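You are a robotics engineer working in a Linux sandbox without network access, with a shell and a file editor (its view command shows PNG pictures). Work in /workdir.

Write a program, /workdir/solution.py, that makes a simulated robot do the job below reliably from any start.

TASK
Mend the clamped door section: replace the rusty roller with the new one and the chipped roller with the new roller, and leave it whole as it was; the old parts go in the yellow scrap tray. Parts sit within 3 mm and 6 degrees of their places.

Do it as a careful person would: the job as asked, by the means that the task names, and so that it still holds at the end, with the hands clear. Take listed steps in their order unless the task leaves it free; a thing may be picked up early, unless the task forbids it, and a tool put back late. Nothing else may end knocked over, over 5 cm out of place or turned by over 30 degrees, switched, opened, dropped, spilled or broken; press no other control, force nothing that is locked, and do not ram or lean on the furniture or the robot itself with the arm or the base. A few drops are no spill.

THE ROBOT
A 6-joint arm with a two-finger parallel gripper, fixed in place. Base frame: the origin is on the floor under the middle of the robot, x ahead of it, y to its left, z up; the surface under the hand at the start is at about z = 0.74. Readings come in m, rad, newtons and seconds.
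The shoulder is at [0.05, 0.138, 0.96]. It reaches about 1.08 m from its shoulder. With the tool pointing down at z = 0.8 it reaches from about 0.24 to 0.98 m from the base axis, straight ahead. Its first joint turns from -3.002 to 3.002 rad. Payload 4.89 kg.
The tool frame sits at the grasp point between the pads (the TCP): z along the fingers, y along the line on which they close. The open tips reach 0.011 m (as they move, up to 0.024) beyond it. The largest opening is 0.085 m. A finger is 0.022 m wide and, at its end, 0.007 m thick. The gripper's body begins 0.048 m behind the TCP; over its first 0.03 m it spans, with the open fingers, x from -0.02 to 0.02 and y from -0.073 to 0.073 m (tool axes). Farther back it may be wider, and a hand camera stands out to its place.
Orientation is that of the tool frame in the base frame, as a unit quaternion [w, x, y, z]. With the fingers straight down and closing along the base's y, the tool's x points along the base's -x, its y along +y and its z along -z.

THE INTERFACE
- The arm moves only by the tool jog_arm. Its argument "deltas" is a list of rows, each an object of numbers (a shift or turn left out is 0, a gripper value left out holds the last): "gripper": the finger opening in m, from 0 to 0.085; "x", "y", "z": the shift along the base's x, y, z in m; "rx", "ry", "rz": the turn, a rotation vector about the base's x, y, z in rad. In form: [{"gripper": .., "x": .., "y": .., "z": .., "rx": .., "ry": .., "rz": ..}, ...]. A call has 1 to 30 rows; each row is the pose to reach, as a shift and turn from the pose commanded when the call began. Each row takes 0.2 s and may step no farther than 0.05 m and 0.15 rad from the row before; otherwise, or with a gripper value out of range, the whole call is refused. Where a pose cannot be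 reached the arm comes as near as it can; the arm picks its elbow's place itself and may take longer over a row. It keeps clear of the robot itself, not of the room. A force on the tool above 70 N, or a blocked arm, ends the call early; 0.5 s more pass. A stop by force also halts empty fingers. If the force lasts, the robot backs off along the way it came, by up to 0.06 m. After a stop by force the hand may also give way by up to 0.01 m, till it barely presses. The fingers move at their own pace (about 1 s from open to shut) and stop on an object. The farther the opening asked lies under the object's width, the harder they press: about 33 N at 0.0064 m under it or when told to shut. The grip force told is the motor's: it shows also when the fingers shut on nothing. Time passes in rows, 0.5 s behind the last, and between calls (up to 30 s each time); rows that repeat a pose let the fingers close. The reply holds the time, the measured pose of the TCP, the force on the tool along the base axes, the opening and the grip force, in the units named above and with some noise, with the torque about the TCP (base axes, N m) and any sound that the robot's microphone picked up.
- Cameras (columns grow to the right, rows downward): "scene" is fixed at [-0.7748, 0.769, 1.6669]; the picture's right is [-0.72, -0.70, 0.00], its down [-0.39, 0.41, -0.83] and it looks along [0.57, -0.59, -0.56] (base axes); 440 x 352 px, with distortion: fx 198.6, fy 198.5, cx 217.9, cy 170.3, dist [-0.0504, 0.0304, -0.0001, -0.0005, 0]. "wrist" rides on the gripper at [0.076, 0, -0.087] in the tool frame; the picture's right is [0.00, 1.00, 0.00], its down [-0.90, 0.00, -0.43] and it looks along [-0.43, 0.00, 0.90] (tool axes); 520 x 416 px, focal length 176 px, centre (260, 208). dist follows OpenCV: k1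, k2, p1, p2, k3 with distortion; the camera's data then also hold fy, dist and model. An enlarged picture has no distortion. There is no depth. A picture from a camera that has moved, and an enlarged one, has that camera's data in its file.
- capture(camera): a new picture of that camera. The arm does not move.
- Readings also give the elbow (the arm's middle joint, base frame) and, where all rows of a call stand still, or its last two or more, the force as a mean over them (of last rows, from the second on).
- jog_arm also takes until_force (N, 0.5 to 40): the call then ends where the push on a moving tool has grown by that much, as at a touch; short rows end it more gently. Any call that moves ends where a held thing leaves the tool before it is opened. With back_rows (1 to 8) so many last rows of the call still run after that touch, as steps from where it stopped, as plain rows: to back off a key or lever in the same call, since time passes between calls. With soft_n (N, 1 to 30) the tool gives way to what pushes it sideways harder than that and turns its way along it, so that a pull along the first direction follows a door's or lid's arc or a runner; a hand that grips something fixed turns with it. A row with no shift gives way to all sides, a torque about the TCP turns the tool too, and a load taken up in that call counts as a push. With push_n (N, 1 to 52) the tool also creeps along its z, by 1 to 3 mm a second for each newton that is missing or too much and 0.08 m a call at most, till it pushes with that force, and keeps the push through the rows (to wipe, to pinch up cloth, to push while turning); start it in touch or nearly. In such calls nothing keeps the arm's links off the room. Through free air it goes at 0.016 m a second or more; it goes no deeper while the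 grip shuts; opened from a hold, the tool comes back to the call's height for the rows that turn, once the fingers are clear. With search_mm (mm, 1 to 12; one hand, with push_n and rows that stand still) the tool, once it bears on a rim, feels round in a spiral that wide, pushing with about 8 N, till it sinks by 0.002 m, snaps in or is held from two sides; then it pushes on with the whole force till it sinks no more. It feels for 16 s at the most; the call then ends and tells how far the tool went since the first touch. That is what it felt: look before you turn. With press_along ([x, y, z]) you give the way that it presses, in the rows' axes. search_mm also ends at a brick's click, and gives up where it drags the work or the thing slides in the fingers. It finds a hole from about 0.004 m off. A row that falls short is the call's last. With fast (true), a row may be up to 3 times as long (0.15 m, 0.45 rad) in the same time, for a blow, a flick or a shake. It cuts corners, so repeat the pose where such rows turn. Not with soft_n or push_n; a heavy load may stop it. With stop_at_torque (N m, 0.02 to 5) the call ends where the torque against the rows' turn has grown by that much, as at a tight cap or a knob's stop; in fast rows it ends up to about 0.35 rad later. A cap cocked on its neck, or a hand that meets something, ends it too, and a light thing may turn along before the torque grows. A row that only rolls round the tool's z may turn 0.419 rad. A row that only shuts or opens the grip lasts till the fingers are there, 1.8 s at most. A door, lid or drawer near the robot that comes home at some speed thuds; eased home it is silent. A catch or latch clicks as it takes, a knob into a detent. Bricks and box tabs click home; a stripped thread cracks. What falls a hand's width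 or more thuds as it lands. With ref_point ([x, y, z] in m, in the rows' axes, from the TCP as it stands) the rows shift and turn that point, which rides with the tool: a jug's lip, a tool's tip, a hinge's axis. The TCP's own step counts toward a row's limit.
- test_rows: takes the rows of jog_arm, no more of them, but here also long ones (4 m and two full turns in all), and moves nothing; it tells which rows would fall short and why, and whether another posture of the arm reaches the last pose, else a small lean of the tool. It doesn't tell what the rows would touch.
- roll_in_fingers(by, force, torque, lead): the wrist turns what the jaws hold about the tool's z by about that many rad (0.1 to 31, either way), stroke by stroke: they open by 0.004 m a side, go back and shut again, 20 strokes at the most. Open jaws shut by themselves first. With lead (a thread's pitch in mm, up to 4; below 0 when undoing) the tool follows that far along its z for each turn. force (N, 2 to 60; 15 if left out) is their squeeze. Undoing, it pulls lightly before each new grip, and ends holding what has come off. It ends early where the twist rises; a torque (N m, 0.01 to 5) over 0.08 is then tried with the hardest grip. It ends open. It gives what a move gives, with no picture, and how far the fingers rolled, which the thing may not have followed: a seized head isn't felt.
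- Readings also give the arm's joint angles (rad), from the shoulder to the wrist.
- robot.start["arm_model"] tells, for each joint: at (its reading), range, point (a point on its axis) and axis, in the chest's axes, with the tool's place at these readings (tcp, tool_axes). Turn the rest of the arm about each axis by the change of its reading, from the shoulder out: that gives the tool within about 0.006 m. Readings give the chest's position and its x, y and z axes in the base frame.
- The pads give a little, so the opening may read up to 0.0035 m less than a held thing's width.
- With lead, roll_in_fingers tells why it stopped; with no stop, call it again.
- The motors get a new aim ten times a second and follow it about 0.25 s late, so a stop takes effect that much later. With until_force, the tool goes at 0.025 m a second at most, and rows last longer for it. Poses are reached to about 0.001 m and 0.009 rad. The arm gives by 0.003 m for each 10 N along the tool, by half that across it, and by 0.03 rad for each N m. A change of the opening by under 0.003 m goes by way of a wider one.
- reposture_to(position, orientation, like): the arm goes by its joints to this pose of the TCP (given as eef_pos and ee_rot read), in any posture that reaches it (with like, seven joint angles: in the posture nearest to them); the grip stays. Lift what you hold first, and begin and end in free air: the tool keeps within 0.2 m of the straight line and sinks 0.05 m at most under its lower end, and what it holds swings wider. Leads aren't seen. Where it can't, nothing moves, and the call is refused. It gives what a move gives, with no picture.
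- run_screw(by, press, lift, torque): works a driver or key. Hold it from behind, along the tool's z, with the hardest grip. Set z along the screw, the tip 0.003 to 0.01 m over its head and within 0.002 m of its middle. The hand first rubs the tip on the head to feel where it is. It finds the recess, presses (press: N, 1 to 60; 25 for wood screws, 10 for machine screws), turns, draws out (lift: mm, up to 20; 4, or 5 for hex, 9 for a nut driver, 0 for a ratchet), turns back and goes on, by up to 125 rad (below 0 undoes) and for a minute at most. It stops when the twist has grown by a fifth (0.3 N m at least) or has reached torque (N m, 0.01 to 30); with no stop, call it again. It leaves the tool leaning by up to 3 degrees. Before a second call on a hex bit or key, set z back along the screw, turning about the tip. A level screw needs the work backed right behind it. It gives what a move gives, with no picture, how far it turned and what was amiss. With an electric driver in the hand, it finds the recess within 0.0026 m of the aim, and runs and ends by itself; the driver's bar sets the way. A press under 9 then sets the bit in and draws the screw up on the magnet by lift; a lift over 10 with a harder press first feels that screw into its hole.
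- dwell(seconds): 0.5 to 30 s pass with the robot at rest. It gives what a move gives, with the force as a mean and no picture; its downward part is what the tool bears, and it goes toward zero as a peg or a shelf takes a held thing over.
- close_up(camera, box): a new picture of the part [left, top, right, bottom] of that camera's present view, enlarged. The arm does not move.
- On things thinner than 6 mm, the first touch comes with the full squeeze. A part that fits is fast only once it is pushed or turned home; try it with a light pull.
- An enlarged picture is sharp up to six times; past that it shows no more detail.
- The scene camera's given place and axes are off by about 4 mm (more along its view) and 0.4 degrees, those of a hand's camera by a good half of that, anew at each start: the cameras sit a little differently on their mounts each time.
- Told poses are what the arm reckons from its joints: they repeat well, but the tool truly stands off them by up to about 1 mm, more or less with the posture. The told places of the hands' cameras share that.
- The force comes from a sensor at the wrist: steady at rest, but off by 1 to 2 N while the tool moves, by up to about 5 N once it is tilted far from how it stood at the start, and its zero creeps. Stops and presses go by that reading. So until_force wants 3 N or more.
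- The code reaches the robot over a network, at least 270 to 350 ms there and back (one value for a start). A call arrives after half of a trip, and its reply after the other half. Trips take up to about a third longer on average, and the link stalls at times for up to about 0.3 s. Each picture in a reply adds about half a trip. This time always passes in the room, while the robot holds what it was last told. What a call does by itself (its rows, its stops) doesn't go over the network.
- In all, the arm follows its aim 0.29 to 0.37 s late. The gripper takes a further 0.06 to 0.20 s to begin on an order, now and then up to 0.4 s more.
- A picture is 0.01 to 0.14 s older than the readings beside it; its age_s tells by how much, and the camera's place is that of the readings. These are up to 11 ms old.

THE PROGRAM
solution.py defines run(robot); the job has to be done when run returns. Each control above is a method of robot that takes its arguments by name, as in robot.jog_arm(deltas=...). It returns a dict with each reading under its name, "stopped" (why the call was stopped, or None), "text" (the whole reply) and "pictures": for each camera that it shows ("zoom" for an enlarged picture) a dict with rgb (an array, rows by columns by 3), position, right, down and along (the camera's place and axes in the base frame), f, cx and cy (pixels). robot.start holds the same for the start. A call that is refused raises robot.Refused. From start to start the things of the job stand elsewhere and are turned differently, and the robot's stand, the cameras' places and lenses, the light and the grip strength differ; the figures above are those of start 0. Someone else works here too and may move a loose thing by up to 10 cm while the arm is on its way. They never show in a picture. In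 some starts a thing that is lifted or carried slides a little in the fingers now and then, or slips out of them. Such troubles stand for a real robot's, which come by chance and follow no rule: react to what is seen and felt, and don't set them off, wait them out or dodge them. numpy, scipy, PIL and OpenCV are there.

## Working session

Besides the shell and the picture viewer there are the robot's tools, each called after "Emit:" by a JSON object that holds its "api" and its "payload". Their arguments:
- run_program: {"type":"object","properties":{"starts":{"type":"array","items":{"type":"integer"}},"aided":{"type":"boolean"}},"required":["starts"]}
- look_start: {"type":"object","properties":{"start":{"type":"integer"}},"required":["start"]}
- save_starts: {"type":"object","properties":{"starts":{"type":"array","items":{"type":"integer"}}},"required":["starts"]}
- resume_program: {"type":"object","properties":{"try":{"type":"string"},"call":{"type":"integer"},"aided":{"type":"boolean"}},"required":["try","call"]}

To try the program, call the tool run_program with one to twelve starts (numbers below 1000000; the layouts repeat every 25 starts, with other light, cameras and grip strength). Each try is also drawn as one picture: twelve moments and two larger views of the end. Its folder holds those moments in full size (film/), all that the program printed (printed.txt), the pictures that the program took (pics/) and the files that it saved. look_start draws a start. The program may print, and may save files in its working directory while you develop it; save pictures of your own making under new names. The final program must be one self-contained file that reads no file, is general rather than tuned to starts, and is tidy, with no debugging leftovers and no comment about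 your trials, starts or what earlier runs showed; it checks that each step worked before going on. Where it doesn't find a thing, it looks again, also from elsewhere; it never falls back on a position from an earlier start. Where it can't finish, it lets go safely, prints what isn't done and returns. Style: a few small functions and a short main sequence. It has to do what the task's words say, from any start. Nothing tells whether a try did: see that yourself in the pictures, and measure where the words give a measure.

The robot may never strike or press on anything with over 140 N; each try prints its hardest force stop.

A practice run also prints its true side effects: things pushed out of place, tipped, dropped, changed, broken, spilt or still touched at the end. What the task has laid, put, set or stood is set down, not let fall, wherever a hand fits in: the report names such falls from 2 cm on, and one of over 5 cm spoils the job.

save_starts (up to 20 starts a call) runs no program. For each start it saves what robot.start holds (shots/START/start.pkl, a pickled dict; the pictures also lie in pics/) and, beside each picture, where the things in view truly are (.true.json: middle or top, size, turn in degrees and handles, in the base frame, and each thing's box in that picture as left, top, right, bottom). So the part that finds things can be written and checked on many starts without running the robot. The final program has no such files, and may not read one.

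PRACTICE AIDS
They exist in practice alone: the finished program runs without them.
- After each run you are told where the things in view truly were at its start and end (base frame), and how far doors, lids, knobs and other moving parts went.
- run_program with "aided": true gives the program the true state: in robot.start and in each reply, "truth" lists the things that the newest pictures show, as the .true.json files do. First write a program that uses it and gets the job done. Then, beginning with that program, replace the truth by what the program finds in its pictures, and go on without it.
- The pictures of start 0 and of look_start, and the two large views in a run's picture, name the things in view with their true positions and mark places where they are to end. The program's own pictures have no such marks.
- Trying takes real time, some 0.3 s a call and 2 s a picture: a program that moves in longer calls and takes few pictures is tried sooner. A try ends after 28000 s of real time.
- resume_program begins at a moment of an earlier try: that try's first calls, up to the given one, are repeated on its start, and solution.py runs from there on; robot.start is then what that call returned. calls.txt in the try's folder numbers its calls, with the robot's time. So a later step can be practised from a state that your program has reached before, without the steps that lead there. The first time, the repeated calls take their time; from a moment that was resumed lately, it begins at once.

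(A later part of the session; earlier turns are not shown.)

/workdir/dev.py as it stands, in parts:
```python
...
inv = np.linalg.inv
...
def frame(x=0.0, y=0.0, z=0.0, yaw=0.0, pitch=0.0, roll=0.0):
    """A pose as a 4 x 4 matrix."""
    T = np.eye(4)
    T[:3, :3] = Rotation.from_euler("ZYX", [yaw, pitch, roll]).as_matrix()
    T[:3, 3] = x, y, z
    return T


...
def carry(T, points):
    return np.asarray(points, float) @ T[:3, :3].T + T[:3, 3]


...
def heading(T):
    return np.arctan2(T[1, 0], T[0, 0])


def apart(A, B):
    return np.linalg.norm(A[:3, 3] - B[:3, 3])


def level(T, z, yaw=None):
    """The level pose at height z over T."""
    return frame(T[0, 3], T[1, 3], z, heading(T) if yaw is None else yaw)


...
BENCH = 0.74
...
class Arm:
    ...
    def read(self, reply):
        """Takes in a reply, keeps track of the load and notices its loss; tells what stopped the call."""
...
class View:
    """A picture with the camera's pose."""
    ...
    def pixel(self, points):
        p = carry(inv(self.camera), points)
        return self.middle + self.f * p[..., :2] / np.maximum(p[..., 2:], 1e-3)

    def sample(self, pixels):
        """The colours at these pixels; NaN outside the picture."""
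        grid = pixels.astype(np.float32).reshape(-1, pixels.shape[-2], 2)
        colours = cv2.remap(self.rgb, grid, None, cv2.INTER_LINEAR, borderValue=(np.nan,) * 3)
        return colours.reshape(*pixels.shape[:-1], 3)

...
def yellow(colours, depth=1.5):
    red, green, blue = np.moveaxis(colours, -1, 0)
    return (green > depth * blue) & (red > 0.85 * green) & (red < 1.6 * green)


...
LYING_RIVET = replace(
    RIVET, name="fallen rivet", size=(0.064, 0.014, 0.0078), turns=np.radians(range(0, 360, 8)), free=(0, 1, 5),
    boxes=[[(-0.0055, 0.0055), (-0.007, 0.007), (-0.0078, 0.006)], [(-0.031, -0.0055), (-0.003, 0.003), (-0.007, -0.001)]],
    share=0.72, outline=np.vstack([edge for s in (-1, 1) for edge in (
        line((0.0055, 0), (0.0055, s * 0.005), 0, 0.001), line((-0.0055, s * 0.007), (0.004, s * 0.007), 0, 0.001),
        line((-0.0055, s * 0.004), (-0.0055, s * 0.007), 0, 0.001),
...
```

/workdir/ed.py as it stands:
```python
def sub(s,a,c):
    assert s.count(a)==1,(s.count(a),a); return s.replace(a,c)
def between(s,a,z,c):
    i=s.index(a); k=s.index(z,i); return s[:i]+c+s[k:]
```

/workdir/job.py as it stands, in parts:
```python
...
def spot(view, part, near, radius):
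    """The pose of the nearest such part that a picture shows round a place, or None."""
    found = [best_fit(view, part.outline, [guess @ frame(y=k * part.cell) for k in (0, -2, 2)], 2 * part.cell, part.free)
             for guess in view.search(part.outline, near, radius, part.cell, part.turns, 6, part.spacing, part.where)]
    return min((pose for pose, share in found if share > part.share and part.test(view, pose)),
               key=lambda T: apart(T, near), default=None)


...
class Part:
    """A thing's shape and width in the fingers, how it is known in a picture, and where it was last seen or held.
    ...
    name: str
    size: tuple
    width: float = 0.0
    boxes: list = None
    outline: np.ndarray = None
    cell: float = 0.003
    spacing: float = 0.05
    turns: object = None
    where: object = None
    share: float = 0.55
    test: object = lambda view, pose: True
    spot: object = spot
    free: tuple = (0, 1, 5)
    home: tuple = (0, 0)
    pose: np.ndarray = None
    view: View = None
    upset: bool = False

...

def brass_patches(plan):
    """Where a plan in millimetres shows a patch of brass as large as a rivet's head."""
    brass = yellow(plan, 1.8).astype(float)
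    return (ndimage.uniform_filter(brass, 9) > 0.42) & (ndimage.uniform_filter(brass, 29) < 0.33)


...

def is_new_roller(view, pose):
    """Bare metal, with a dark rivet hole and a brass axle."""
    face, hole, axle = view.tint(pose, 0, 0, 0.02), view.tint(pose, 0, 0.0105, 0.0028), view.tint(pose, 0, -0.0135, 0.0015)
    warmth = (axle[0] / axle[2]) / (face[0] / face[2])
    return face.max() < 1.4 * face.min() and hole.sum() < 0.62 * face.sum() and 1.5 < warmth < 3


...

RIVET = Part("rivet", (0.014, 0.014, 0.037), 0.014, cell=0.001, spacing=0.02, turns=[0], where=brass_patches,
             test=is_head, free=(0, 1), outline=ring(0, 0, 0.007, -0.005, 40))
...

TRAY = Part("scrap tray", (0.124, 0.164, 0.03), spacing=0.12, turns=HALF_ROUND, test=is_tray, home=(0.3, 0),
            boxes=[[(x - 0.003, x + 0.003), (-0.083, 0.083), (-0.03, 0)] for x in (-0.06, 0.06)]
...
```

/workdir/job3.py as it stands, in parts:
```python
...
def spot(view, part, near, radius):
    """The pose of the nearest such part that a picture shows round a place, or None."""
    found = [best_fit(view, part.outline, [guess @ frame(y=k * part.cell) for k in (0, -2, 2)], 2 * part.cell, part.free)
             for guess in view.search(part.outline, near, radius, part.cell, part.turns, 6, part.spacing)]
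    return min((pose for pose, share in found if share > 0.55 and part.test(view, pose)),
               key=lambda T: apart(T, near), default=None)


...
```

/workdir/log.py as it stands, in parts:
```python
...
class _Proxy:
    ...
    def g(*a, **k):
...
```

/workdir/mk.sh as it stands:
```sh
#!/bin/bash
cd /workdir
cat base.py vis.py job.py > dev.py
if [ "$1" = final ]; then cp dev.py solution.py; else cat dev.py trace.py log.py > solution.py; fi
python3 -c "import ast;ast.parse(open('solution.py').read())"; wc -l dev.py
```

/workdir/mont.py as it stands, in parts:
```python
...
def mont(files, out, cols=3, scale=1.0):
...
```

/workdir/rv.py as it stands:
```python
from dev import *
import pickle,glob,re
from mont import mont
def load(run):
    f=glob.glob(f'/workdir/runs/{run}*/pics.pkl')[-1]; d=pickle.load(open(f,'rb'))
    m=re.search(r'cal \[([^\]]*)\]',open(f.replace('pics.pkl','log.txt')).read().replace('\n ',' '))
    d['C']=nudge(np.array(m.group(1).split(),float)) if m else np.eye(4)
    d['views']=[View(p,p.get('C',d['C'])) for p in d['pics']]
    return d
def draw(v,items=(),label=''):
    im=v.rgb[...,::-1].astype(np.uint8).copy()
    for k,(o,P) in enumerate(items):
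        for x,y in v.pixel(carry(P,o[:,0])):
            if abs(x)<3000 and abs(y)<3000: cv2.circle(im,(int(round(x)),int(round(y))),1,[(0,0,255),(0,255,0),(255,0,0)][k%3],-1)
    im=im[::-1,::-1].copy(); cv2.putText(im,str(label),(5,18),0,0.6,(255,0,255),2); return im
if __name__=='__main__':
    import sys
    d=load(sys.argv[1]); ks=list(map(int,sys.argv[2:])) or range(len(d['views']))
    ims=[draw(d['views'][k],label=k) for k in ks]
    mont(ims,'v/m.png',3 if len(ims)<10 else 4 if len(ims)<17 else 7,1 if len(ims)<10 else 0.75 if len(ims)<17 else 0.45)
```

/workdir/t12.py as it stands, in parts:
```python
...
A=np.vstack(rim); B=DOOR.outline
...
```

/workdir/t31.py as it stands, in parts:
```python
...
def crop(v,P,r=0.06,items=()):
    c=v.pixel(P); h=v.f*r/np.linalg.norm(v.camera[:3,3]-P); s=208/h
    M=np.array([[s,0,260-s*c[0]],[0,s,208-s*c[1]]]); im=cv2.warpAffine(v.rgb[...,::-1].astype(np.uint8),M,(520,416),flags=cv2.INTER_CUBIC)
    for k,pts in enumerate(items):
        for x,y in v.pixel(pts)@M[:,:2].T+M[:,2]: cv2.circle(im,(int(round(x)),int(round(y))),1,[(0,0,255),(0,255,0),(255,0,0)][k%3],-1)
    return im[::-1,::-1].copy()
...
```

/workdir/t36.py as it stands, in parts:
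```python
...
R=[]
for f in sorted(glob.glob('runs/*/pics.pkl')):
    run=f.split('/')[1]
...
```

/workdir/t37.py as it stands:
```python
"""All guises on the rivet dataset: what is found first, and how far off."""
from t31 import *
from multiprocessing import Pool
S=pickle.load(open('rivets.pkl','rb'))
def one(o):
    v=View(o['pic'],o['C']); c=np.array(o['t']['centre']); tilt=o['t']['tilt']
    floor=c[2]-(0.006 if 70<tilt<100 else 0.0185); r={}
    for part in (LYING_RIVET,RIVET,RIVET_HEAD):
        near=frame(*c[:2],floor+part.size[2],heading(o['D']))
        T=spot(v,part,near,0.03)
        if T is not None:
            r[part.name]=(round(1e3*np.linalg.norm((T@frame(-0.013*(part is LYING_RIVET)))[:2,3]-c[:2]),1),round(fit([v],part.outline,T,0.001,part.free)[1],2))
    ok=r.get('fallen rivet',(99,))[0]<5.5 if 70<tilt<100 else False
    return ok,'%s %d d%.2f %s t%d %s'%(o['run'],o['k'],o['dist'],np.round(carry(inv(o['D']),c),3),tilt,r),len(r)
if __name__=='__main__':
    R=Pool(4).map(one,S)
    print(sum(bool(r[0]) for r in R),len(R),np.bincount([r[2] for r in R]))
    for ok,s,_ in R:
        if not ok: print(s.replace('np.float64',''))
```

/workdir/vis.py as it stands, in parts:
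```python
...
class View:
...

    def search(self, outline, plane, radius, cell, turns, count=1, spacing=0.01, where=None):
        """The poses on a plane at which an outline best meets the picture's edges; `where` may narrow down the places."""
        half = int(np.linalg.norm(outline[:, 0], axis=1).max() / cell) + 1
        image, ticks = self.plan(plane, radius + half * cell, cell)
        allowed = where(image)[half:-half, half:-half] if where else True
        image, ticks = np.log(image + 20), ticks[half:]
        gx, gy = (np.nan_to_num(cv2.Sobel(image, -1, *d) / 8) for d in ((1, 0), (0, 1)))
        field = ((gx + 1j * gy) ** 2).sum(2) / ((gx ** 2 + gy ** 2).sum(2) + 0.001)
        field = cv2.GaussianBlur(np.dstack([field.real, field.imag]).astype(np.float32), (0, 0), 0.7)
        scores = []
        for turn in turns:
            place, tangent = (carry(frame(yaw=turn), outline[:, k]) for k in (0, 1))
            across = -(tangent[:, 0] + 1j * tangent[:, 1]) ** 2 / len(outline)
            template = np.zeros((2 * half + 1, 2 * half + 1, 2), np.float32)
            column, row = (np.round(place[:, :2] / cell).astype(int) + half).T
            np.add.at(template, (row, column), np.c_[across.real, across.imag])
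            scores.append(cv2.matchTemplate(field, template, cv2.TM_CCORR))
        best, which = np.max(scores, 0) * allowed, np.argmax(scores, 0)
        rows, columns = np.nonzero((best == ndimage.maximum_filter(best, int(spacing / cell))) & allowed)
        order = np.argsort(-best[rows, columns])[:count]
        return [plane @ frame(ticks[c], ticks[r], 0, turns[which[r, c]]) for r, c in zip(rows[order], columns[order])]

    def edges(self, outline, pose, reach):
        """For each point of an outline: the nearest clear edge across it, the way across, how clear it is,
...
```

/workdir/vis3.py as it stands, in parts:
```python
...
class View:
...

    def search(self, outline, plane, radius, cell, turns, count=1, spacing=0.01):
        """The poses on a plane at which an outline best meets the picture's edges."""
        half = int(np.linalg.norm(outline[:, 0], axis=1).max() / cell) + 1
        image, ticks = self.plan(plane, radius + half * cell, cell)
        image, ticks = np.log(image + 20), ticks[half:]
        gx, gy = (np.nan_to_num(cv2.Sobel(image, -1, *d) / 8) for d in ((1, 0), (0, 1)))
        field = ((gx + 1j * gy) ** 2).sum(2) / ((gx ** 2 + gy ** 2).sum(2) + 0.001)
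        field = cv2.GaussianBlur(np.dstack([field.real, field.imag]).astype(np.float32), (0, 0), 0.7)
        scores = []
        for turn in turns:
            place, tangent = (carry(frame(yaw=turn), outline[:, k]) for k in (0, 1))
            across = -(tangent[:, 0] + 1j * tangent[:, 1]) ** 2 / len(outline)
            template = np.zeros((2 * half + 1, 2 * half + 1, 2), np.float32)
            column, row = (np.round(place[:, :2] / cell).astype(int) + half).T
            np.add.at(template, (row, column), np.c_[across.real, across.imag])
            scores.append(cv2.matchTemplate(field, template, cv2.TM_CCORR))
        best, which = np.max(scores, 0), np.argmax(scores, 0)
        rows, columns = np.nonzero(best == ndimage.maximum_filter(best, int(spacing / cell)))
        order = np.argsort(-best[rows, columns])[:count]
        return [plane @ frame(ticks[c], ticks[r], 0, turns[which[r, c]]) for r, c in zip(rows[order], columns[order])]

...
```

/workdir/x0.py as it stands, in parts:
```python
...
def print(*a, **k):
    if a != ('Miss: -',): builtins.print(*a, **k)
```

View /workdir/v/m.png

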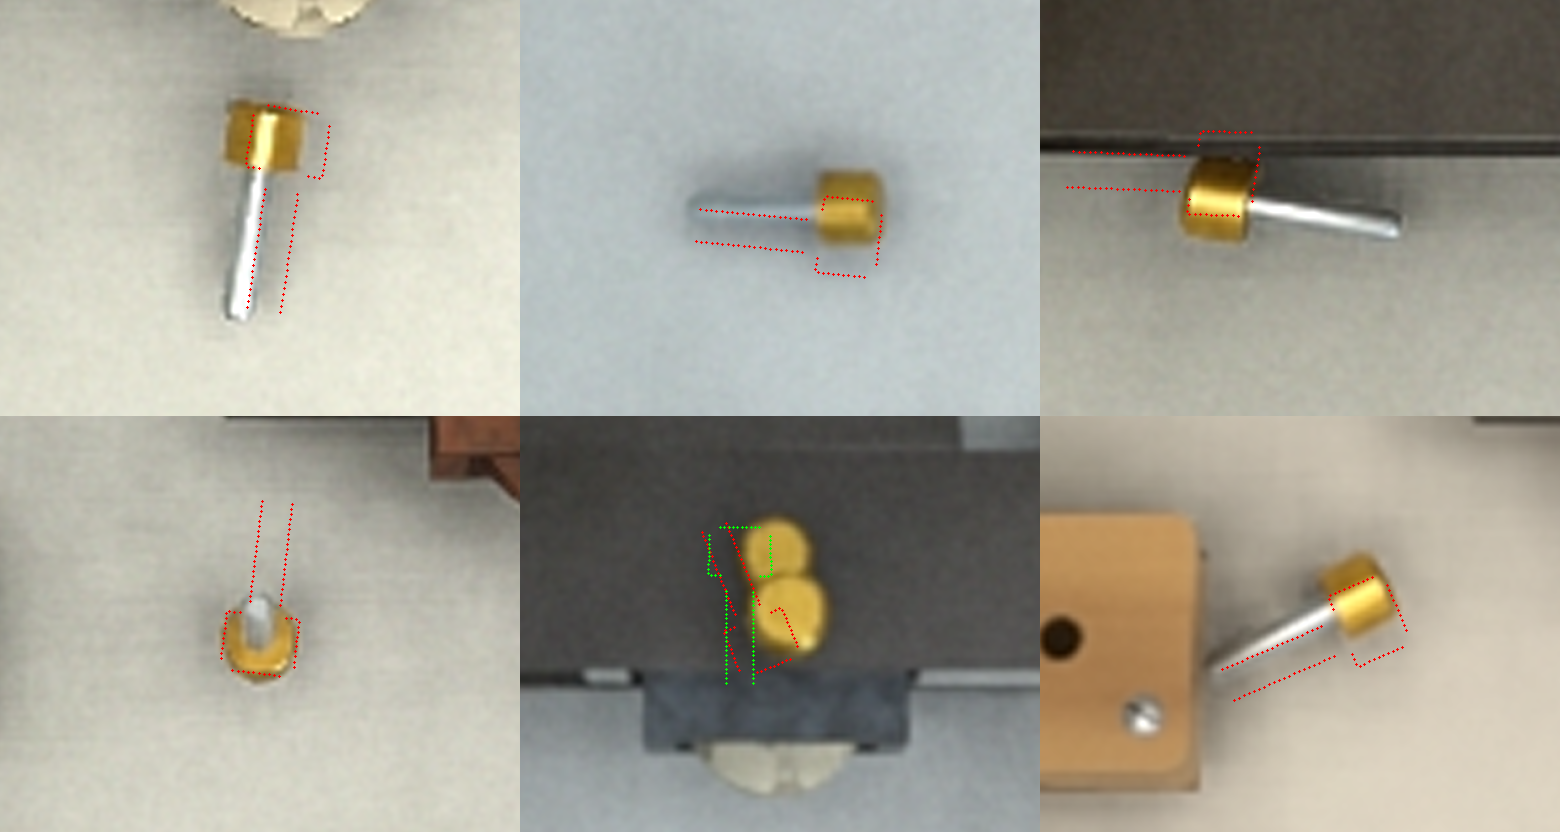

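```bash
cd /workdir && cat > t39.py <<'E'
from t31 import *
from multiprocessing import Pool
S=pickle.load(open('rivets.pkl','rb'))
def heads(view, near, radius):
    plan, ticks = view.plan(near, radius + 0.015, 0.001)
    labels, _ = ndimage.label(ndimage.binary_closing(yellow(plan, 1.7), iterations=2))
    out=[]
    for k, (rows, columns) in enumerate(ndimage.find_objects(labels), 1):
        area=(labels[rows, columns] == k).sum(); x,y=ticks[columns],ticks[rows]
        pts=ticks[np.argwhere(labels==k)[:,::-1]]
        if area>30: out.append((near@frame(*pts.mean(0)),area,max(len(x),len(y))))
    return out
TURNS=np.radians(range(0,360,3))
def shaft(view, head):
    def profile(turn, a, b):
        x,y=np.meshgrid(np.arange(a,b,0.001),np.arange(-6,6.1,0.5)/1000)
        c=np.log(view.sample(view.pixel(carry(head@frame(yaw=turn),np.dstack([-x,y,0*x-0.003]))))+20).mean(2)
        return np.nan_to_num(np.diff(np.median(c,1)))
    sc=[]
    for t in TURNS:
        near,far=profile(t,0.01,0.027),profile(t,0.037,0.046)
        e=lambda g:np.sqrt(abs(g[4:12]).sum()*abs(g[12:20]).sum())
        e=lambda g:np.sqrt(np.maximum(-(g[4:12].sum())*(g[12:20].sum()),0))
        e=lambda g:min(np.ptp(np.cumsum(g[3:13])),np.ptp(np.cumsum(g[11:21])))
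        sc.append(min(e(near),e(near-far)))
    return np.array(sc)
def one(o):
    v=View(o['pic'],o['C']); c=np.array(o['t']['centre']); tilt=o['t']['tilt']; lying=70<tilt<100
    floor=c[2]-(0.006 if lying else 0.0185)
    near=frame(*c[:2],floor+0.0078,heading(o['D']))
    H=heads(v,near,0.03); T,area,size=min(H,key=lambda h:apart(h[0],near))
    sc=shaft(v,T); t=TURNS[sc.argmax()]; P=T@frame(yaw=t)
    err=1e3*np.linalg.norm((P@frame(-0.013))[:2,3]-c[:2])
    other=sc[np.cos(TURNS-t)<0.9].max()
    return lying,sc.max(),other,err,area,size,'%s %d d%.2f'%(o['run'],o['k'],o['dist'])
if __name__=='__main__':
    R=Pool(4).map(one,S); A=np.array([r[:6] for r in R]); L=A[:,0]>0
    np.set_printoptions(precision=2,suppress=True)
    print(np.percentile(A[L,1:],[0,5,50,95,100],axis=0))
    for r in sorted(R,key=lambda r:r[1]):
        if not r[0] or r[3]>3 or r[1]<0.2 or r[2]>0.6*r[1]: print(np.array(r[:6]),r[6])
E
python3 t39.py
```

```text
[[  0.11   0.04   0.03  99.    12.  ]
 [  0.15   0.05   0.27 112.9   12.  ]
 [  0.3    0.08   1.3  127.    13.  ]
 [  0.52   0.25   2.65 153.1   15.  ]
 [  1.01   0.39   5.93 170.    16.  ]]
[  0.     0.02   0.02  19.2  154.    15.  ] 031_start164 13 d0.01
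[  0.     0.02   0.02   7.57 161.    15.  ] 030_start164 95 d0.00
[  0.     0.02   0.02  19.9  165.    15.  ] 030_start163 221 d0.00
[  0.     0.02   0.02   6.78 167.    15.  ] 021_start141 13 d0.03
[  0.     0.02   0.02   3.48 183.    16.  ] 030_start163 65 d0.05
[ 0.    0.03  0.03 10.78 74.   13.  ] 043_start118 166 d0.05
[ 0.    0.03  0.03 13.9  85.   13.  ] 043_start118 79 d0.11
[ 0.    0.03  0.02 12.26 83.   13.  ] 043_start118 75 d0.00
[  0.     0.03   0.02   3.6  170.    16.  ] 030_start164 219 d0.06
[  0.     0.04   0.03   3.85 179.    16.  ] 021_start141 17 d0.10
[  0.     0.06   0.05   4.43 346.    26.  ] 042_start112 50 d0.02
[  1.     0.11   0.09   5.93 139.    15.  ] 042_start124 23 d0.03
[  1.     0.14   0.08   1.22 112.    12.  ] 043_start112 14 d0.01
[  0.     0.14   0.05   3.36 206.    19.  ] 030_start163 143 d0.19
[  1.     0.14   0.09   0.99 153.    14.  ] 043_start118 16 d0.01
[  1.     0.15   0.12   1.73 143.    13.  ] 037_start176 119 d0.07
[  1.     0.16   0.08   0.47 113.    12.  ] 043_start112 17 d0.03
[  1.     0.16   0.07   0.7  124.    13.  ] 043_start112 13 d0.06
[  1.     0.16   0.09   1.46 117.    12.  ] 029_start157 18 d0.01
[  1.     0.16   0.06   1.33 141.    13.  ] 042_start124 43 d0.01
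[  1.     0.16   0.06   1.83 119.    12.  ] 029_start157 21 d0.01
[  1.     0.17   0.07   2.21 133.    13.  ] 043_start119 31 d0.01
[  1.     0.17   0.09   2.3  129.    13.  ] 029_start164 25 d0.01
[  1.     0.17   0.08   1.52 125.    13.  ] 029_start157 14 d0.09
[  1.     0.17   0.06   2.64 119.    12.  ] 029_start157 28 d0.01
[  1.     0.18   0.09   1.63 132.    13.  ] 029_start164 22 d0.01
[  1.     0.18   0.12   1.45 128.    13.  ] 043_start118 15 d0.07
[  1.     0.19   0.09   1.47 119.    12.  ] 031_start164 17 d0.02
[  1.     0.19   0.09   1.94 137.    13.  ] 042_start124 62 d0.02
[  0.     0.19   0.07   1.79 276.    21.  ] 042_start112 13 d0.06
[  0.     0.2    0.1    2.91 207.    18.  ] 021_start141 29 d0.20
[  1.     0.2    0.09   3.23 144.    13.  ] 043_start119 21 d0.02
[  0.     0.21   0.07   1.64 196.    18.  ] 030_start164 192 d0.19
[  1.     0.41   0.31   0.53 145.    15.  ] 042_start118 49 d0.00
[  1.     0.45   0.33   0.47 142.    15.  ] 042_start118 152 d0.01
[  1.     0.56   0.39   0.74 148.    14.  ] 042_start118 148 d0.10
```

```bash
cd /workdir && cat > t40.py <<'E'
from t39 import *
ims=[]
for run,k in (('042_start124',23),('043_start112',14),('043_start118',16),('037_start176',119),('043_start119',21),('043_start118',15)):
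    o=[o for o in S if o['run']==run and o['k']==k][0]
    v=View(o['pic'],o['C']); c=np.array(o['t']['centre']); near=frame(*c[:2],c[2]+0.0018,heading(o['D']))
    T,area,size=min(heads(v,near,0.03),key=lambda h:apart(h[0],near)); sc=shaft(v,T); P=T@frame(yaw=TURNS[sc.argmax()])
    print(run,k,o['t'])
    ims.append(crop(v,c,0.04,[carry(P,LYING_RIVET.outline[::2,0]),c[None]]))
mont(ims,'v/m.png',3,1)
E
python3 t40.py
```

```text
042_start124 23 {'name': 'push rivet', 'centre': [0.591, 0.546, 0.746], 'size': [0.014, 0.014, 0.037], 'yaw': -16.0, 'tilt': 81, 'foot_top_z': [0.734, 0.758]}
043_start112 14 {'name': 'push rivet', 'centre': [0.687, 0.439, 0.746], 'size': [0.014, 0.014, 0.037], 'yaw': 43.0, 'tilt': 81, 'foot_top_z': [0.733, 0.758]}
043_start118 16 {'name': 'push rivet', 'centre': [0.655, 0.317, 0.746], 'size': [0.014, 0.014, 0.037], 'yaw': -44.0, 'tilt': 81, 'foot_top_z': [0.735, 0.757]}
037_start176 119 {'name': 'push rivet', 'centre': [0.467, 0.642, 0.746], 'size': [0.014, 0.014, 0.037], 'yaw': 26.0, 'tilt': 81, 'foot_top_z': [0.733, 0.758]}
043_start119 21 {'name': 'push rivet', 'centre': [0.715, 0.251, 0.746], 'size': [0.014, 0.014, 0.037], 'yaw': -34.0, 'tilt': 81, 'foot_top_z': [0.733, 0.758]}
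043_start118 15 {'name': 'push rivet', 'centre': [0.655, 0.317, 0.746], 'size': [0.014, 0.014, 0.037], 'yaw': -44.0, 'tilt': 81, 'foot_top_z': [0.735, 0.757]}
```

View /workdir/v/m.png

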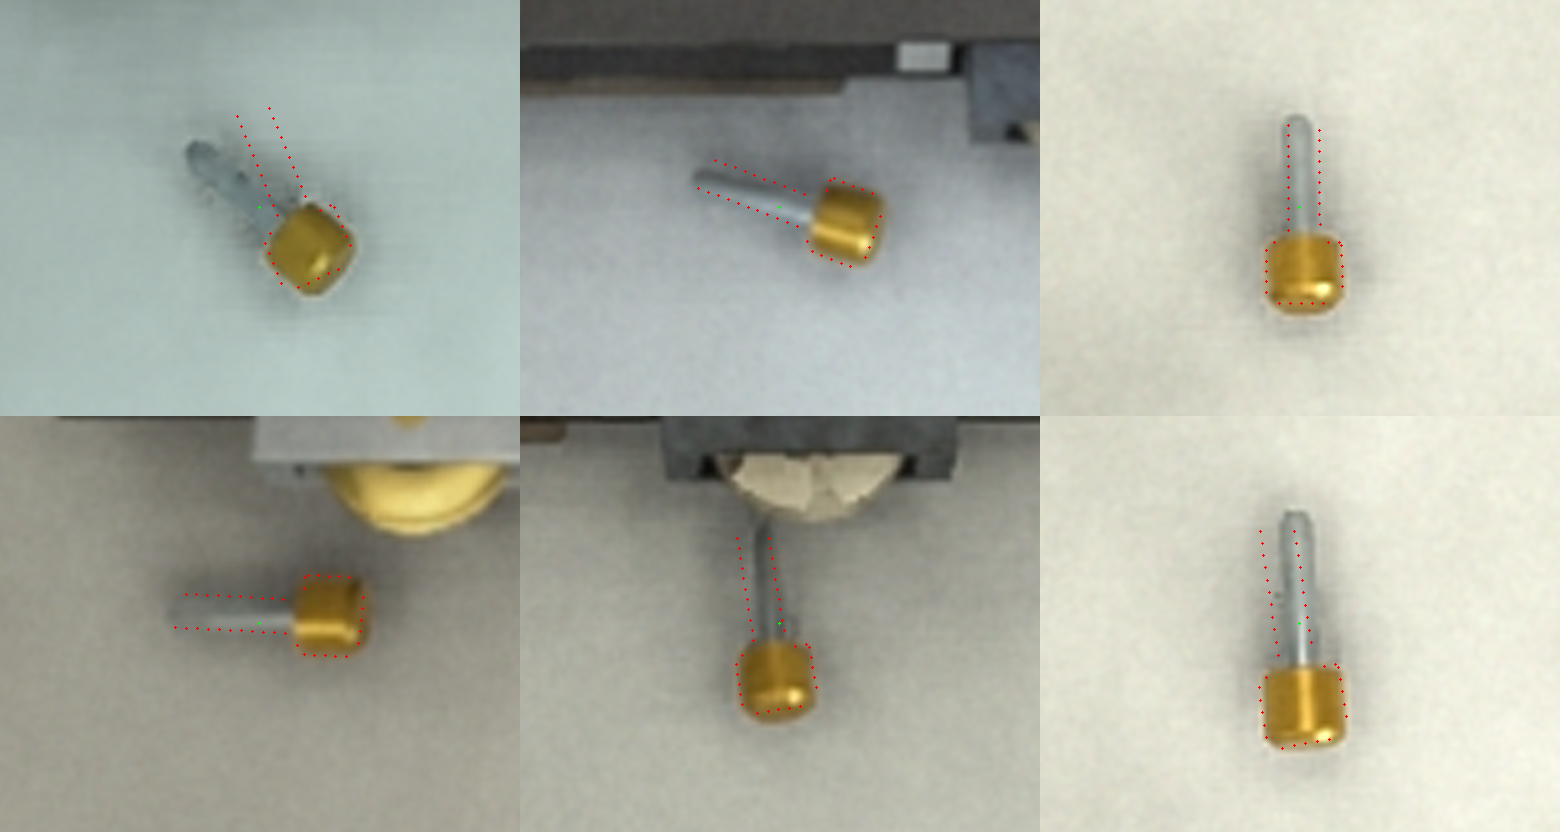

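```bash
cd /workdir && cat > t41.py <<'E'
from t39 import *
def profiles(view, head):
    out=[]
    for t in TURNS:
        x,y=np.meshgrid(np.arange(0.01,0.046,0.001),np.arange(-10,10.1,0.5)/1000)
        c=np.log(view.sample(view.pixel(carry(head@frame(yaw=t),np.dstack([-x,y,0*x-0.003]))))+20)
        out.append(c)
    return np.array(out)
def one(o):
    v=View(o['pic'],o['C']); c=np.array(o['t']['centre']); tilt=o['t']['tilt']; lying=70<tilt<100
    near=frame(*c[:2],c[2]-(0.006 if lying else 0.0185)+0.0078,heading(o['D']))
    T,area,size=min(heads(v,near,0.03),key=lambda h:apart(h[0],near))
    d=carry(inv(T),c); rough=np.arctan2(-d[1],-d[0]); y=np.radians(o['t']['yaw'])-heading(T)
    true=y+np.round((rough-y)/(np.pi/2))*np.pi/2
    return lying,true,rough,profiles(v,T).astype(np.float32),'%s %d d%.2f'%(o['run'],o['k'],o['dist']),o['dist']
if __name__=='__main__':
    R=Pool(4).map(one,S); pickle.dump(R,open('/tmp/prof.pkl','wb'))
    print(np.round(np.degrees([r[1]-r[2] for r in R if r[0]])))
E
python3 t41.py
```

```text
[ 13.  13.  14.  28.  26. -11.  37. -12. -11. -14.  -9.  44.  45.  42.
   7.  -7.   2. -43. -43. -44. -38. -34.   4.   4.   2.  28.  36.  34.
  37. -23. -23.  -2.  -2. -37. -41.  32.  32.  42.  -2.  -4.  -0.  -1.
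  -1.  -5. -22. -29. -15. -14. -43.   1.   3.  -4.  -4.  -3.  -2.  -2.
  -1.  14.  13.  13. -11.  -9. -14.  -3.  -2.  14. -10. -12. -12. -11.
 -12. -14.   6.   7.   9.  39.  31.  29.  29.]
```

```bash
cd /workdir && cat > t42.py <<'E'
import pickle,numpy as np
from scipy import ndimage
R=pickle.load(open('/tmp/prof.pkl','rb')); TURNS=np.radians(range(0,360,3)); np.set_printoptions(precision=2,suppress=True,linewidth=150)
def prof(c): return np.nan_to_num(np.median(c[:,:,:18],2)), np.nan_to_num(np.median(c[:,:,27:],2))
def sym(P,w,lo=10,hi=31):
    """size of the part of the slope that mirrors about the axis"""
    g=np.gradient(P@w,axis=1)[:,lo:hi]; return np.sqrt(np.maximum(0,-(g*g[:,::-1]).sum(1)))
def sym3(P,k,half):
    P=P@np.array([[1/3,k],[1/3,0],[1/3,-k]]); g=np.gradient(P,axis=1)[:,20-half:21+half]; return np.sqrt(np.maximum(0,-(g*g[:,::-1]).sum((1,2))))
def even(P,k,half):
    P=P@np.array([[1/3,k],[1/3,0],[1/3,-k]]); P=P[:,20-half:21+half]; P=P-P.mean(1,keepdims=True)
    return np.sqrt(np.maximum(0,(P*P[:,::-1]).sum(2).mean(1)))
M={}
for k in (0,1,2,3):
    for half in (10,14,20):
        M['sym',k,half]=lambda P,k=k,half=half:sym3(P,k,half)
        M['even',k,half]=lambda P,k=k,half=half:even(P,k,half)
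for name,f in M.items():
    err=[];pos=[];neg=[];ratio=[]
    for lying,_,rough,c,s,dist in R:
        near,far=prof(c); sc=np.minimum(f(near),f(near-far)); t=TURNS[sc.argmax()]
        if lying: err.append(abs(np.degrees(np.angle(np.exp(1j*(t-rough)))))); pos.append(sc.max()); ratio.append(sc[np.cos(TURNS-t)<0.9].max()/sc.max())
        elif dist<0.04 and '042_start112' not in s: neg.append(sc.max())
    print(name,'err',np.percentile(err,[50,95,100]),'pos',np.round(np.percentile(pos,[0,5])*100,1),'neg %.1f'%(100*max(neg)),'ratio',np.percentile(ratio,[95,100]))
E
python3 t42.py
```

```text
('sym', 0, 10) err [ 3.22 12.12 19.08] pos [6.2 8.2] neg 1.6 ratio [0.31 0.97]
('even', 0, 10) err [  5.46  41.08 163.38] pos [0.8 3.6] neg 0.6 ratio [0.49 0.94]
('sym', 0, 14) err [ 3.47 12.12 22.08] pos [7.4 8.7] neg 1.8 ratio [0.41 0.9 ]
('even', 0, 14) err [  5.65  23.53 149.33] pos [3.3 4. ] neg 0.8 ratio [0.68 0.78]
('sym', 0, 20) err [ 3.52 12.12 19.08] pos [8.1 9.2] neg 1.9 ratio [0.54 0.92]
('even', 0, 20) err [  6.99  29.17 149.33] pos [0.  4.5] neg 1.1 ratio [nan nan]
('sym', 1, 10) err [  3.25  13.76 121.44] pos [7.3 8.7] neg 1.6 ratio [0.31 0.65]
('even', 1, 10) err [  4.92 123.57 163.38] pos [0.7 2.8] neg 0.8 ratio [0.42 0.91]
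('sym', 1, 14) err [  3.47  13.76 121.44] pos [8.2 9. ] neg 1.8 ratio [0.38 0.79]
('even', 1, 14) err [  5.14 123.57 163.38] pos [1.  3.9] neg 0.8 ratio [0.57 0.79]
('sym', 1, 20) err [  3.47  13.76 121.44] pos [8.2 9.5] neg 2.0 ratio [0.53 0.89]
('even', 1, 20) err [  5.89  41.98 159.47] pos [0. 4.] neg 1.1 ratio [nan nan]
('sym', 2, 10) err [  3.14  12.25 121.44] pos [7.2 9.6] neg 2.8 ratio [0.36 0.61]
('even', 2, 10) err [  3.96 143.38 170.25] pos [0.6 2.1] neg 0.9 ratio [0.36 0.99]
('sym', 2, 14) err [  3.14  12.25 121.44] pos [8.4 9.7] neg 2.9 ratio [0.39 0.75]
('even', 2, 14) err [  4.01 138.61 163.38] pos [0.6 3.5] neg 0.9 ratio [0.48 0.82]
('sym', 2, 20) err [  3.14  12.25 121.44] pos [8.5 9.9] neg 3.5 ratio [0.57 0.81]
('even', 2, 20) err [  4.86 122.63 163.38] pos [0.  1.5] neg 1.4 ratio [nan nan]
('sym', 3, 10) err [  3.13  12.25 121.44] pos [ 6.7 10.3] neg 4.2 ratio [0.4  0.56]
('even', 3, 10) err [  3.22 113.7  159.47] pos [0.6 1.7] neg 1.0 ratio [0.59 0.96]
('sym', 3, 14) err [  3.13  12.25 121.44] pos [ 8.9 10.6] neg 4.3 ratio [0.41 0.69]
('even', 3, 14) err [  3.52 150.14 174.88] pos [0.7 1.4] neg 1.0 ratio [0.57 1.  ]
('sym', 3, 20) err [  3.13  12.25 121.44] pos [ 8.8 11.3] neg 5.2 ratio [0.54 0.71]
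('even', 3, 20) err [  3.66 129.57 160.38] pos [0.  1.5] neg 1.4 ratio [nan nan]/workdir/t42.py:22: RuntimeWarning: invalid value encountered in scalar divide
  if lying: err.append(abs(np.degrees(np.angle(np.exp(1j*(t-rough)))))); pos.append(sc.max()); ratio.append(sc[np.cos(TURNS-t)<0.9].max()/sc.max())
```

```bash
cd /workdir && cat > t43.py <<'E'
import pickle,numpy as np
R=pickle.load(open('/tmp/prof.pkl','rb')); TURNS=np.radians(range(0,360,3)); np.set_printoptions(precision=2,suppress=True,linewidth=150)
def sc1(c,far,agg,half,n=18):
    P=c.mean(3)[:,20-half:21+half]; g=np.gradient(P,axis=1)
    if agg=='each':
        f=lambda g:-(g*g[:,::-1]).sum(1)
        s=np.nan_to_num(np.median(f(g[:,:,:n]),1)); s2=np.nan_to_num(np.median(f(g[:,:,27:]),1))
        return np.sqrt(np.maximum(0,s-far*np.maximum(s2,0)))
    near=np.nan_to_num(agg(g[:,:,:n],2)); fr=np.nan_to_num(agg(g[:,:,27:],2))
    f=lambda g:np.sqrt(np.maximum(0,-(g*g[:,::-1]).sum(1)))
    return np.minimum(f(near),f(near-fr)) if far else f(near)
for far in (0,1):
  for agg in (np.median,np.mean,'each'):
    for half in (10,14):
        err=[];pos=[];neg=[];ratio=[];names=[]
        for lying,_,rough,c,s,dist in R:
            sc=sc1(c,far,agg,half); t=TURNS[sc.argmax()]
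            if lying: err.append(abs(np.degrees(np.angle(np.exp(1j*(t-rough)))))); pos.append(sc.max()); ratio.append(sc[np.cos(TURNS-t)<0.9].max()/sc.max()); names.append(s)
            elif dist<0.04 and '042_start112' not in s: neg.append(sc.max())
        print(far,getattr(agg,'__name__',agg),half,'err',np.percentile(err,[50,95,100]),'pos',np.round(np.percentile(pos,[0,5])*100,1),'neg %.1f'%(100*max(neg)),'ratio',np.percentile(ratio,[95,100]),[names[i][:16] for i in np.argsort(err)[::-1][:3]],names[np.argmax(ratio)][:16])
E
python3 t43.py
```

```text
0 median 10 err [ 3.14  8.78 14.97] pos [6.4 7. ] neg 1.7 ratio [0.16 0.46] ['043_start112 13 ', '043_start119 54 ', '043_start119 21 '] 037_start176 119
0 median 14 err [ 3.14  8.34 14.97] pos [7.1 8. ] neg 2.0 ratio [0.16 0.72] ['043_start112 13 ', '043_start119 21 ', '043_start112 14 '] 037_start176 119
0 mean 10 err [ 3.13  8.34 19.44] pos [6.  7.2] neg 1.8 ratio [0.29 0.76] ['037_start176 119', '043_start112 13 ', '043_start119 21 '] 037_start176 119
0 mean 14 err [ 3.14  8.34 14.97] pos [6.7 8.1] neg 2.2 ratio [0.3  0.88] ['043_start112 13 ', '042_start124 62 ', '043_start119 21 '] 037_start176 119
0 each 10 err [ 3.13  8.39 19.08] pos [5.4 7.4] neg 1.8 ratio [0.18 0.51] ['043_start119 54 ', '043_start112 13 ', '043_start112 14 '] 042_start118 152
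0 each 14 err [ 3.13  8.39 19.08] pos [7.1 7.8] neg 2.2 ratio [0.25 0.64] ['043_start119 54 ', '043_start112 13 ', '043_start112 14 '] 037_start176 119
1 median 10 err [ 3.14 12.06 17.74] pos [6. 7.] neg 1.2 ratio [0.15 0.46] ['029_start157 24 ', '043_start112 13 ', '029_start157 28 '] 037_start176 119
1 median 14 err [ 3.25 12.06 17.74] pos [6.4 7.6] neg 1.7 ratio [0.16 0.66] ['029_start157 24 ', '043_start112 13 ', '029_start157 28 '] 037_start176 119
1 mean 10 err [ 3.14  8.54 19.44] pos [5.6 7.1] neg 1.6 ratio [0.31 0.74] ['037_start176 119', '029_start157 24 ', '043_start112 13 '] 037_start176 119
1 mean 14 err [ 3.22  8.54 17.74] pos [6.7 8.1] neg 2.0 ratio [0.3  0.88] ['029_start157 24 ', '043_start112 13 ', '042_start124 62 '] 037_start176 119
1 each 10 err [ 3.13  8.39 19.08] pos [5.4 7.4] neg 1.8 ratio [0.18 0.51] ['043_start119 54 ', '043_start112 13 ', '043_start112 14 '] 042_start118 152
1 each 14 err [ 3.13  8.39 19.08] pos [7.1 7.7] neg 2.2 ratio [0.25 0.64] ['043_start119 54 ', '043_start112 13 ', '043_start112 14 '] 037_start176 119
```

```bash
cd /workdir && python3 - <<'E'
from ed import *
s=open('job.py').read()
s=between(s,"def brass_patches(plan):","def is_new_roller",'''def shaft_edges(view, pose):
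    """How clearly two edges that mirror each other run from a rivet's head toward its -x."""
    x, y = np.meshgrid(np.arange(-0.027, -0.0095, 0.001), np.linspace(-0.005, 0.005, 21))
    shade = np.log(view.sample(view.pixel(carry(pose, np.dstack([x, y, 0 * x - 0.003])))) + 20).mean(2)
    slope = np.nan_to_num(np.median(np.gradient(shade, axis=0), 1))
    return -slope @ slope[::-1]


def spot_rivet(view, part, near, radius):
    """The nearest patch of brass of a head's size, turned the way that its shaft shows best."""
    plan, ticks = view.plan(near, radius + 0.015, 0.001)
    brass = ndimage.binary_closing(yellow(plan, 1.8), iterations=2).astype(np.uint8)
    _, _, stats, middles = cv2.connectedComponentsWithStats(brass)
    heads = [near @ frame(*ticks[0] + 0.001 * middle) for (_, _, *sides, area), middle in zip(stats, middles)
             if area > 55 and max(sides) < 20]
    poses = [max((head @ frame(yaw=turn) for turn in part.turns), key=partial(shaft_edges, view)) for head in heads]
    return min((pose for pose in poses if part.test(view, pose)), key=partial(apart, near), default=None)


''')
s=between(s,'RIVET = Part("rivet"','TRAY = Part(','''RIVET = Part("rivet", (0.014, 0.014, 0.037), 0.014, turns=[0], spot=spot_rivet)
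RIVET_HEAD = replace(RIVET, name="rivet's head", size=(0.014, 0.014, 0.011))
# A lying rivet's pose is that of the middle of its head, with the shaft toward -x.
LYING_RIVET = replace(
    RIVET, name="fallen rivet", size=(0.064, 0.014, 0.0078), turns=np.radians(range(0, 360, 3)),
    boxes=[[(-0.0055, 0.0055), (-0.007, 0.007), (-0.0078, 0.006)], [(-0.031, -0.0055), (-0.003, 0.003), (-0.007, -0.001)]],
    test=lambda view, pose: shaft_edges(view, pose) > 0.0014)

''')
s=sub(s,"    where: object = None\n","")
s=sub(s,"6, part.spacing, part.where)]","6, part.spacing)]")
open('job.py','w').write(s)
s=open('vis.py').read(); open('vis7.py','w').write(s)
s=sub(s,", spacing=0.01, where=None):",", spacing=0.01):")
s=sub(s,"meets the picture's edges; `where` may narrow down the places.","meets the picture's edges.")
s=sub(s,"        allowed = where(image)[half:-half, half:-half] if where else True\n","")
s=sub(s,"np.max(scores, 0) * allowed,","np.max(scores, 0),")
s=sub(s,"np.nonzero((best == ndimage.maximum_filter(best, int(spacing / cell))) & allowed)","np.nonzero(best == ndimage.maximum_filter(best, int(spacing / cell)))")
open('vis.py','w').write(s)
E
./mk.sh; sed -i 's/T=spot(v,part,near,0.03)/T=part.spot(v,part,near,0.03)/; s/round(fit(\[v\],part.outline,T,0.001,part.free)\[1\],2)/round(shaft_edges(v,T),4)/; s/<5.5/<3.5/' t37.py; python3 t37.py
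cat > t44.py <<'E'
"""False heads in wide pictures."""
from t31 import *
from multiprocessing import Pool
def one(f):
    run=f.split('/')[1]; out=[]; n=0
    try: d=load(run)
    except Exception: return [],0
    for k,(p,v) in enumerate(zip(d['pics'],d['views'])):
        if not 1.1<v.camera[2,3]<1.16 or p.get('load') or v.f<300 or not p.get('truth') or k%2: continue
        n+=1; found=[]
        part=replace(RIVET_HEAD,test=lambda view,pose:found.append(pose))
        spot_rivet(v,part,level(p['T'],BENCH+0.011,heading(d['D'])),0.22)
        for T in found:
            px=v.pixel(T[:3,3]); dist=lambda t:np.linalg.norm(v.pixel(np.array(t.get('centre',t.get('top'))))-px)
            R=[dist(t) for t in p['truth'] if t['name']=='push rivet']
            if min(R,default=99)>22: out.append((run,k,min(p['truth'],key=dist)['name'],np.round(carry(inv(d['D']),T[:3,3])[:2],3),crop(v,T[:3,3],0.05)))
    return out,n
if __name__=='__main__':
    R=Pool(4).map(one,[f for f in sorted(glob.glob('runs/*/pics.pkl')) if int(f[5:8])>=30]); F=sum((r[0] for r in R),[])
    print(len(F),sum(r[1] for r in R))
    import collections; print(collections.Counter(f[2] for f in F))
    F=F[::max(1,len(F)//12)][:12]
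    for f in F: print(f[:4])
    if F: mont([f[4] for f in F],'v/m.png',4,0.6)
E
python3 t44.py
```

```text
1123 dev.py
79 94 [ 1  1 11 81]
021_start141 13 d0.03 [ 0.097 -0.109  0.758] t0 {'rivet': ((0.9), np.float32(1e-04)), "rivet's head": ((5.2), np.float32(1e-04))}
021_start141 17 d0.10 [ 0.097 -0.109  0.758] t0 {'rivet': ((1.2), np.float32(1e-04)), "rivet's head": ((8.3), np.float32(0.0))}
021_start141 29 d0.20 [ 0.097 -0.109  0.758] t0 {'fallen rivet': ((2.1), np.float32(0.0046)), 'rivet': ((2.7), np.float32(-0.0015)), "rivet's head": ((13.1), np.float32(-0.0017))}
030_start163 221 d0.00 [ 0.004 -0.126  0.758] t0 {'rivet': ((1.8), np.float32(-0.0)), "rivet's head": ((6.2), np.float32(-0.0))}
030_start163 65 d0.05 [ 0.004 -0.126  0.758] t0 {'rivet': ((1.6), np.float32(-0.0)), "rivet's head": ((9.1), np.float32(-0.0))}
030_start163 143 d0.19 [ 0.004 -0.126  0.758] t0 {'fallen rivet': ((3.7), np.float32(0.0021)), 'rivet': ((3.7), np.float32(0.0007)), "rivet's head": ((8.8), np.float32(0.0012))}
030_start164 95 d0.00 [ 0.005 -0.125  0.758] t0 {'rivet': ((0.6), np.float32(-0.0)), "rivet's head": ((5.4), np.float32(-1e-04))}
030_start164 219 d0.06 [ 0.005 -0.125  0.758] t0 {'rivet': ((1.3), np.float32(-0.0)), "rivet's head": ((8.3), np.float32(-0.0))}
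030_start164 192 d0.19 [ 0.005 -0.125  0.758] t0 {'fallen rivet': ((2.1), np.float32(0.0036)), 'rivet': ((2.2), np.float32(0.0015)), "rivet's head": ((10.4), np.float32(0.0022))}
031_start164 13 d0.01 [ 0.005 -0.125  0.758] t0 {'rivet': ((0.6), np.float32(-0.0)), "rivet's head": ((5.6), np.float32(0.0))}
042_start112 50 d0.02 [ 0.165 -0.015  0.81 ] t0 {}
042_start112 13 d0.06 [ 0.165 -0.015  0.81 ] t0 {'rivet': ((1.3), np.float32(-1e-04))}
043_start118 75 d0.00 [-0.223 -0.058  0.758] t180 {'rivet': ((8.8), np.float32(-1e-04)), "rivet's head": ((3.7), np.float32(-1e-04))}
043_start118 166 d0.05 [-0.223 -0.058  0.758] t180 {'rivet': ((8.8), np.float32(-1e-04)), "rivet's head": ((3.1), np.float32(-1e-04))}
043_start118 79 d0.11 [-0.223 -0.058  0.758] t180 {'rivet': ((4.7), np.float32(1e-04)), "rivet's head": ((1.8), np.float32(0.0))}
214 823
Counter({'new roller wheel': 97, 'flanged bush': 29, 'rusty roller': 26, 'end block': 19, 'push rivet': 18, 'new roller': 10, 'leaflet': 8, 'spacer ring': 5, 'chipped roller': 1, 'grooved wheel': 1})
('030_start163', 2, 'rusty roller', array([-0.08 ,  0.064]))
('030_start163', 130, 'flanged bush', array([-0.652,  0.011]))
('030_start163', 248, 'end block', array([-0.354, -0.058]))
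('030_start164', 126, 'new roller wheel', array([-0.3  ,  0.144]))
('032_start163', 50, 'leaflet', array([-0.029,  0.348]))
('034_start172', 2, 'rusty roller', array([-0.084,  0.067]))
('037_start175', 2, 'rusty roller', array([-0.08 ,  0.066]))
('037_start177', 90, 'new roller wheel', array([-0.178, -0.021]))
('040_start105', 46, 'new roller', array([-0.345, -0.054]))
('042_start118', 4, 'new roller wheel', array([-0.325,  0.011]))
('042_start124', 26, 'new roller wheel', array([ 0.012, -0.12 ]))
('043_start118', 70, 'rusty roller', array([-0.082,  0.065]))
```

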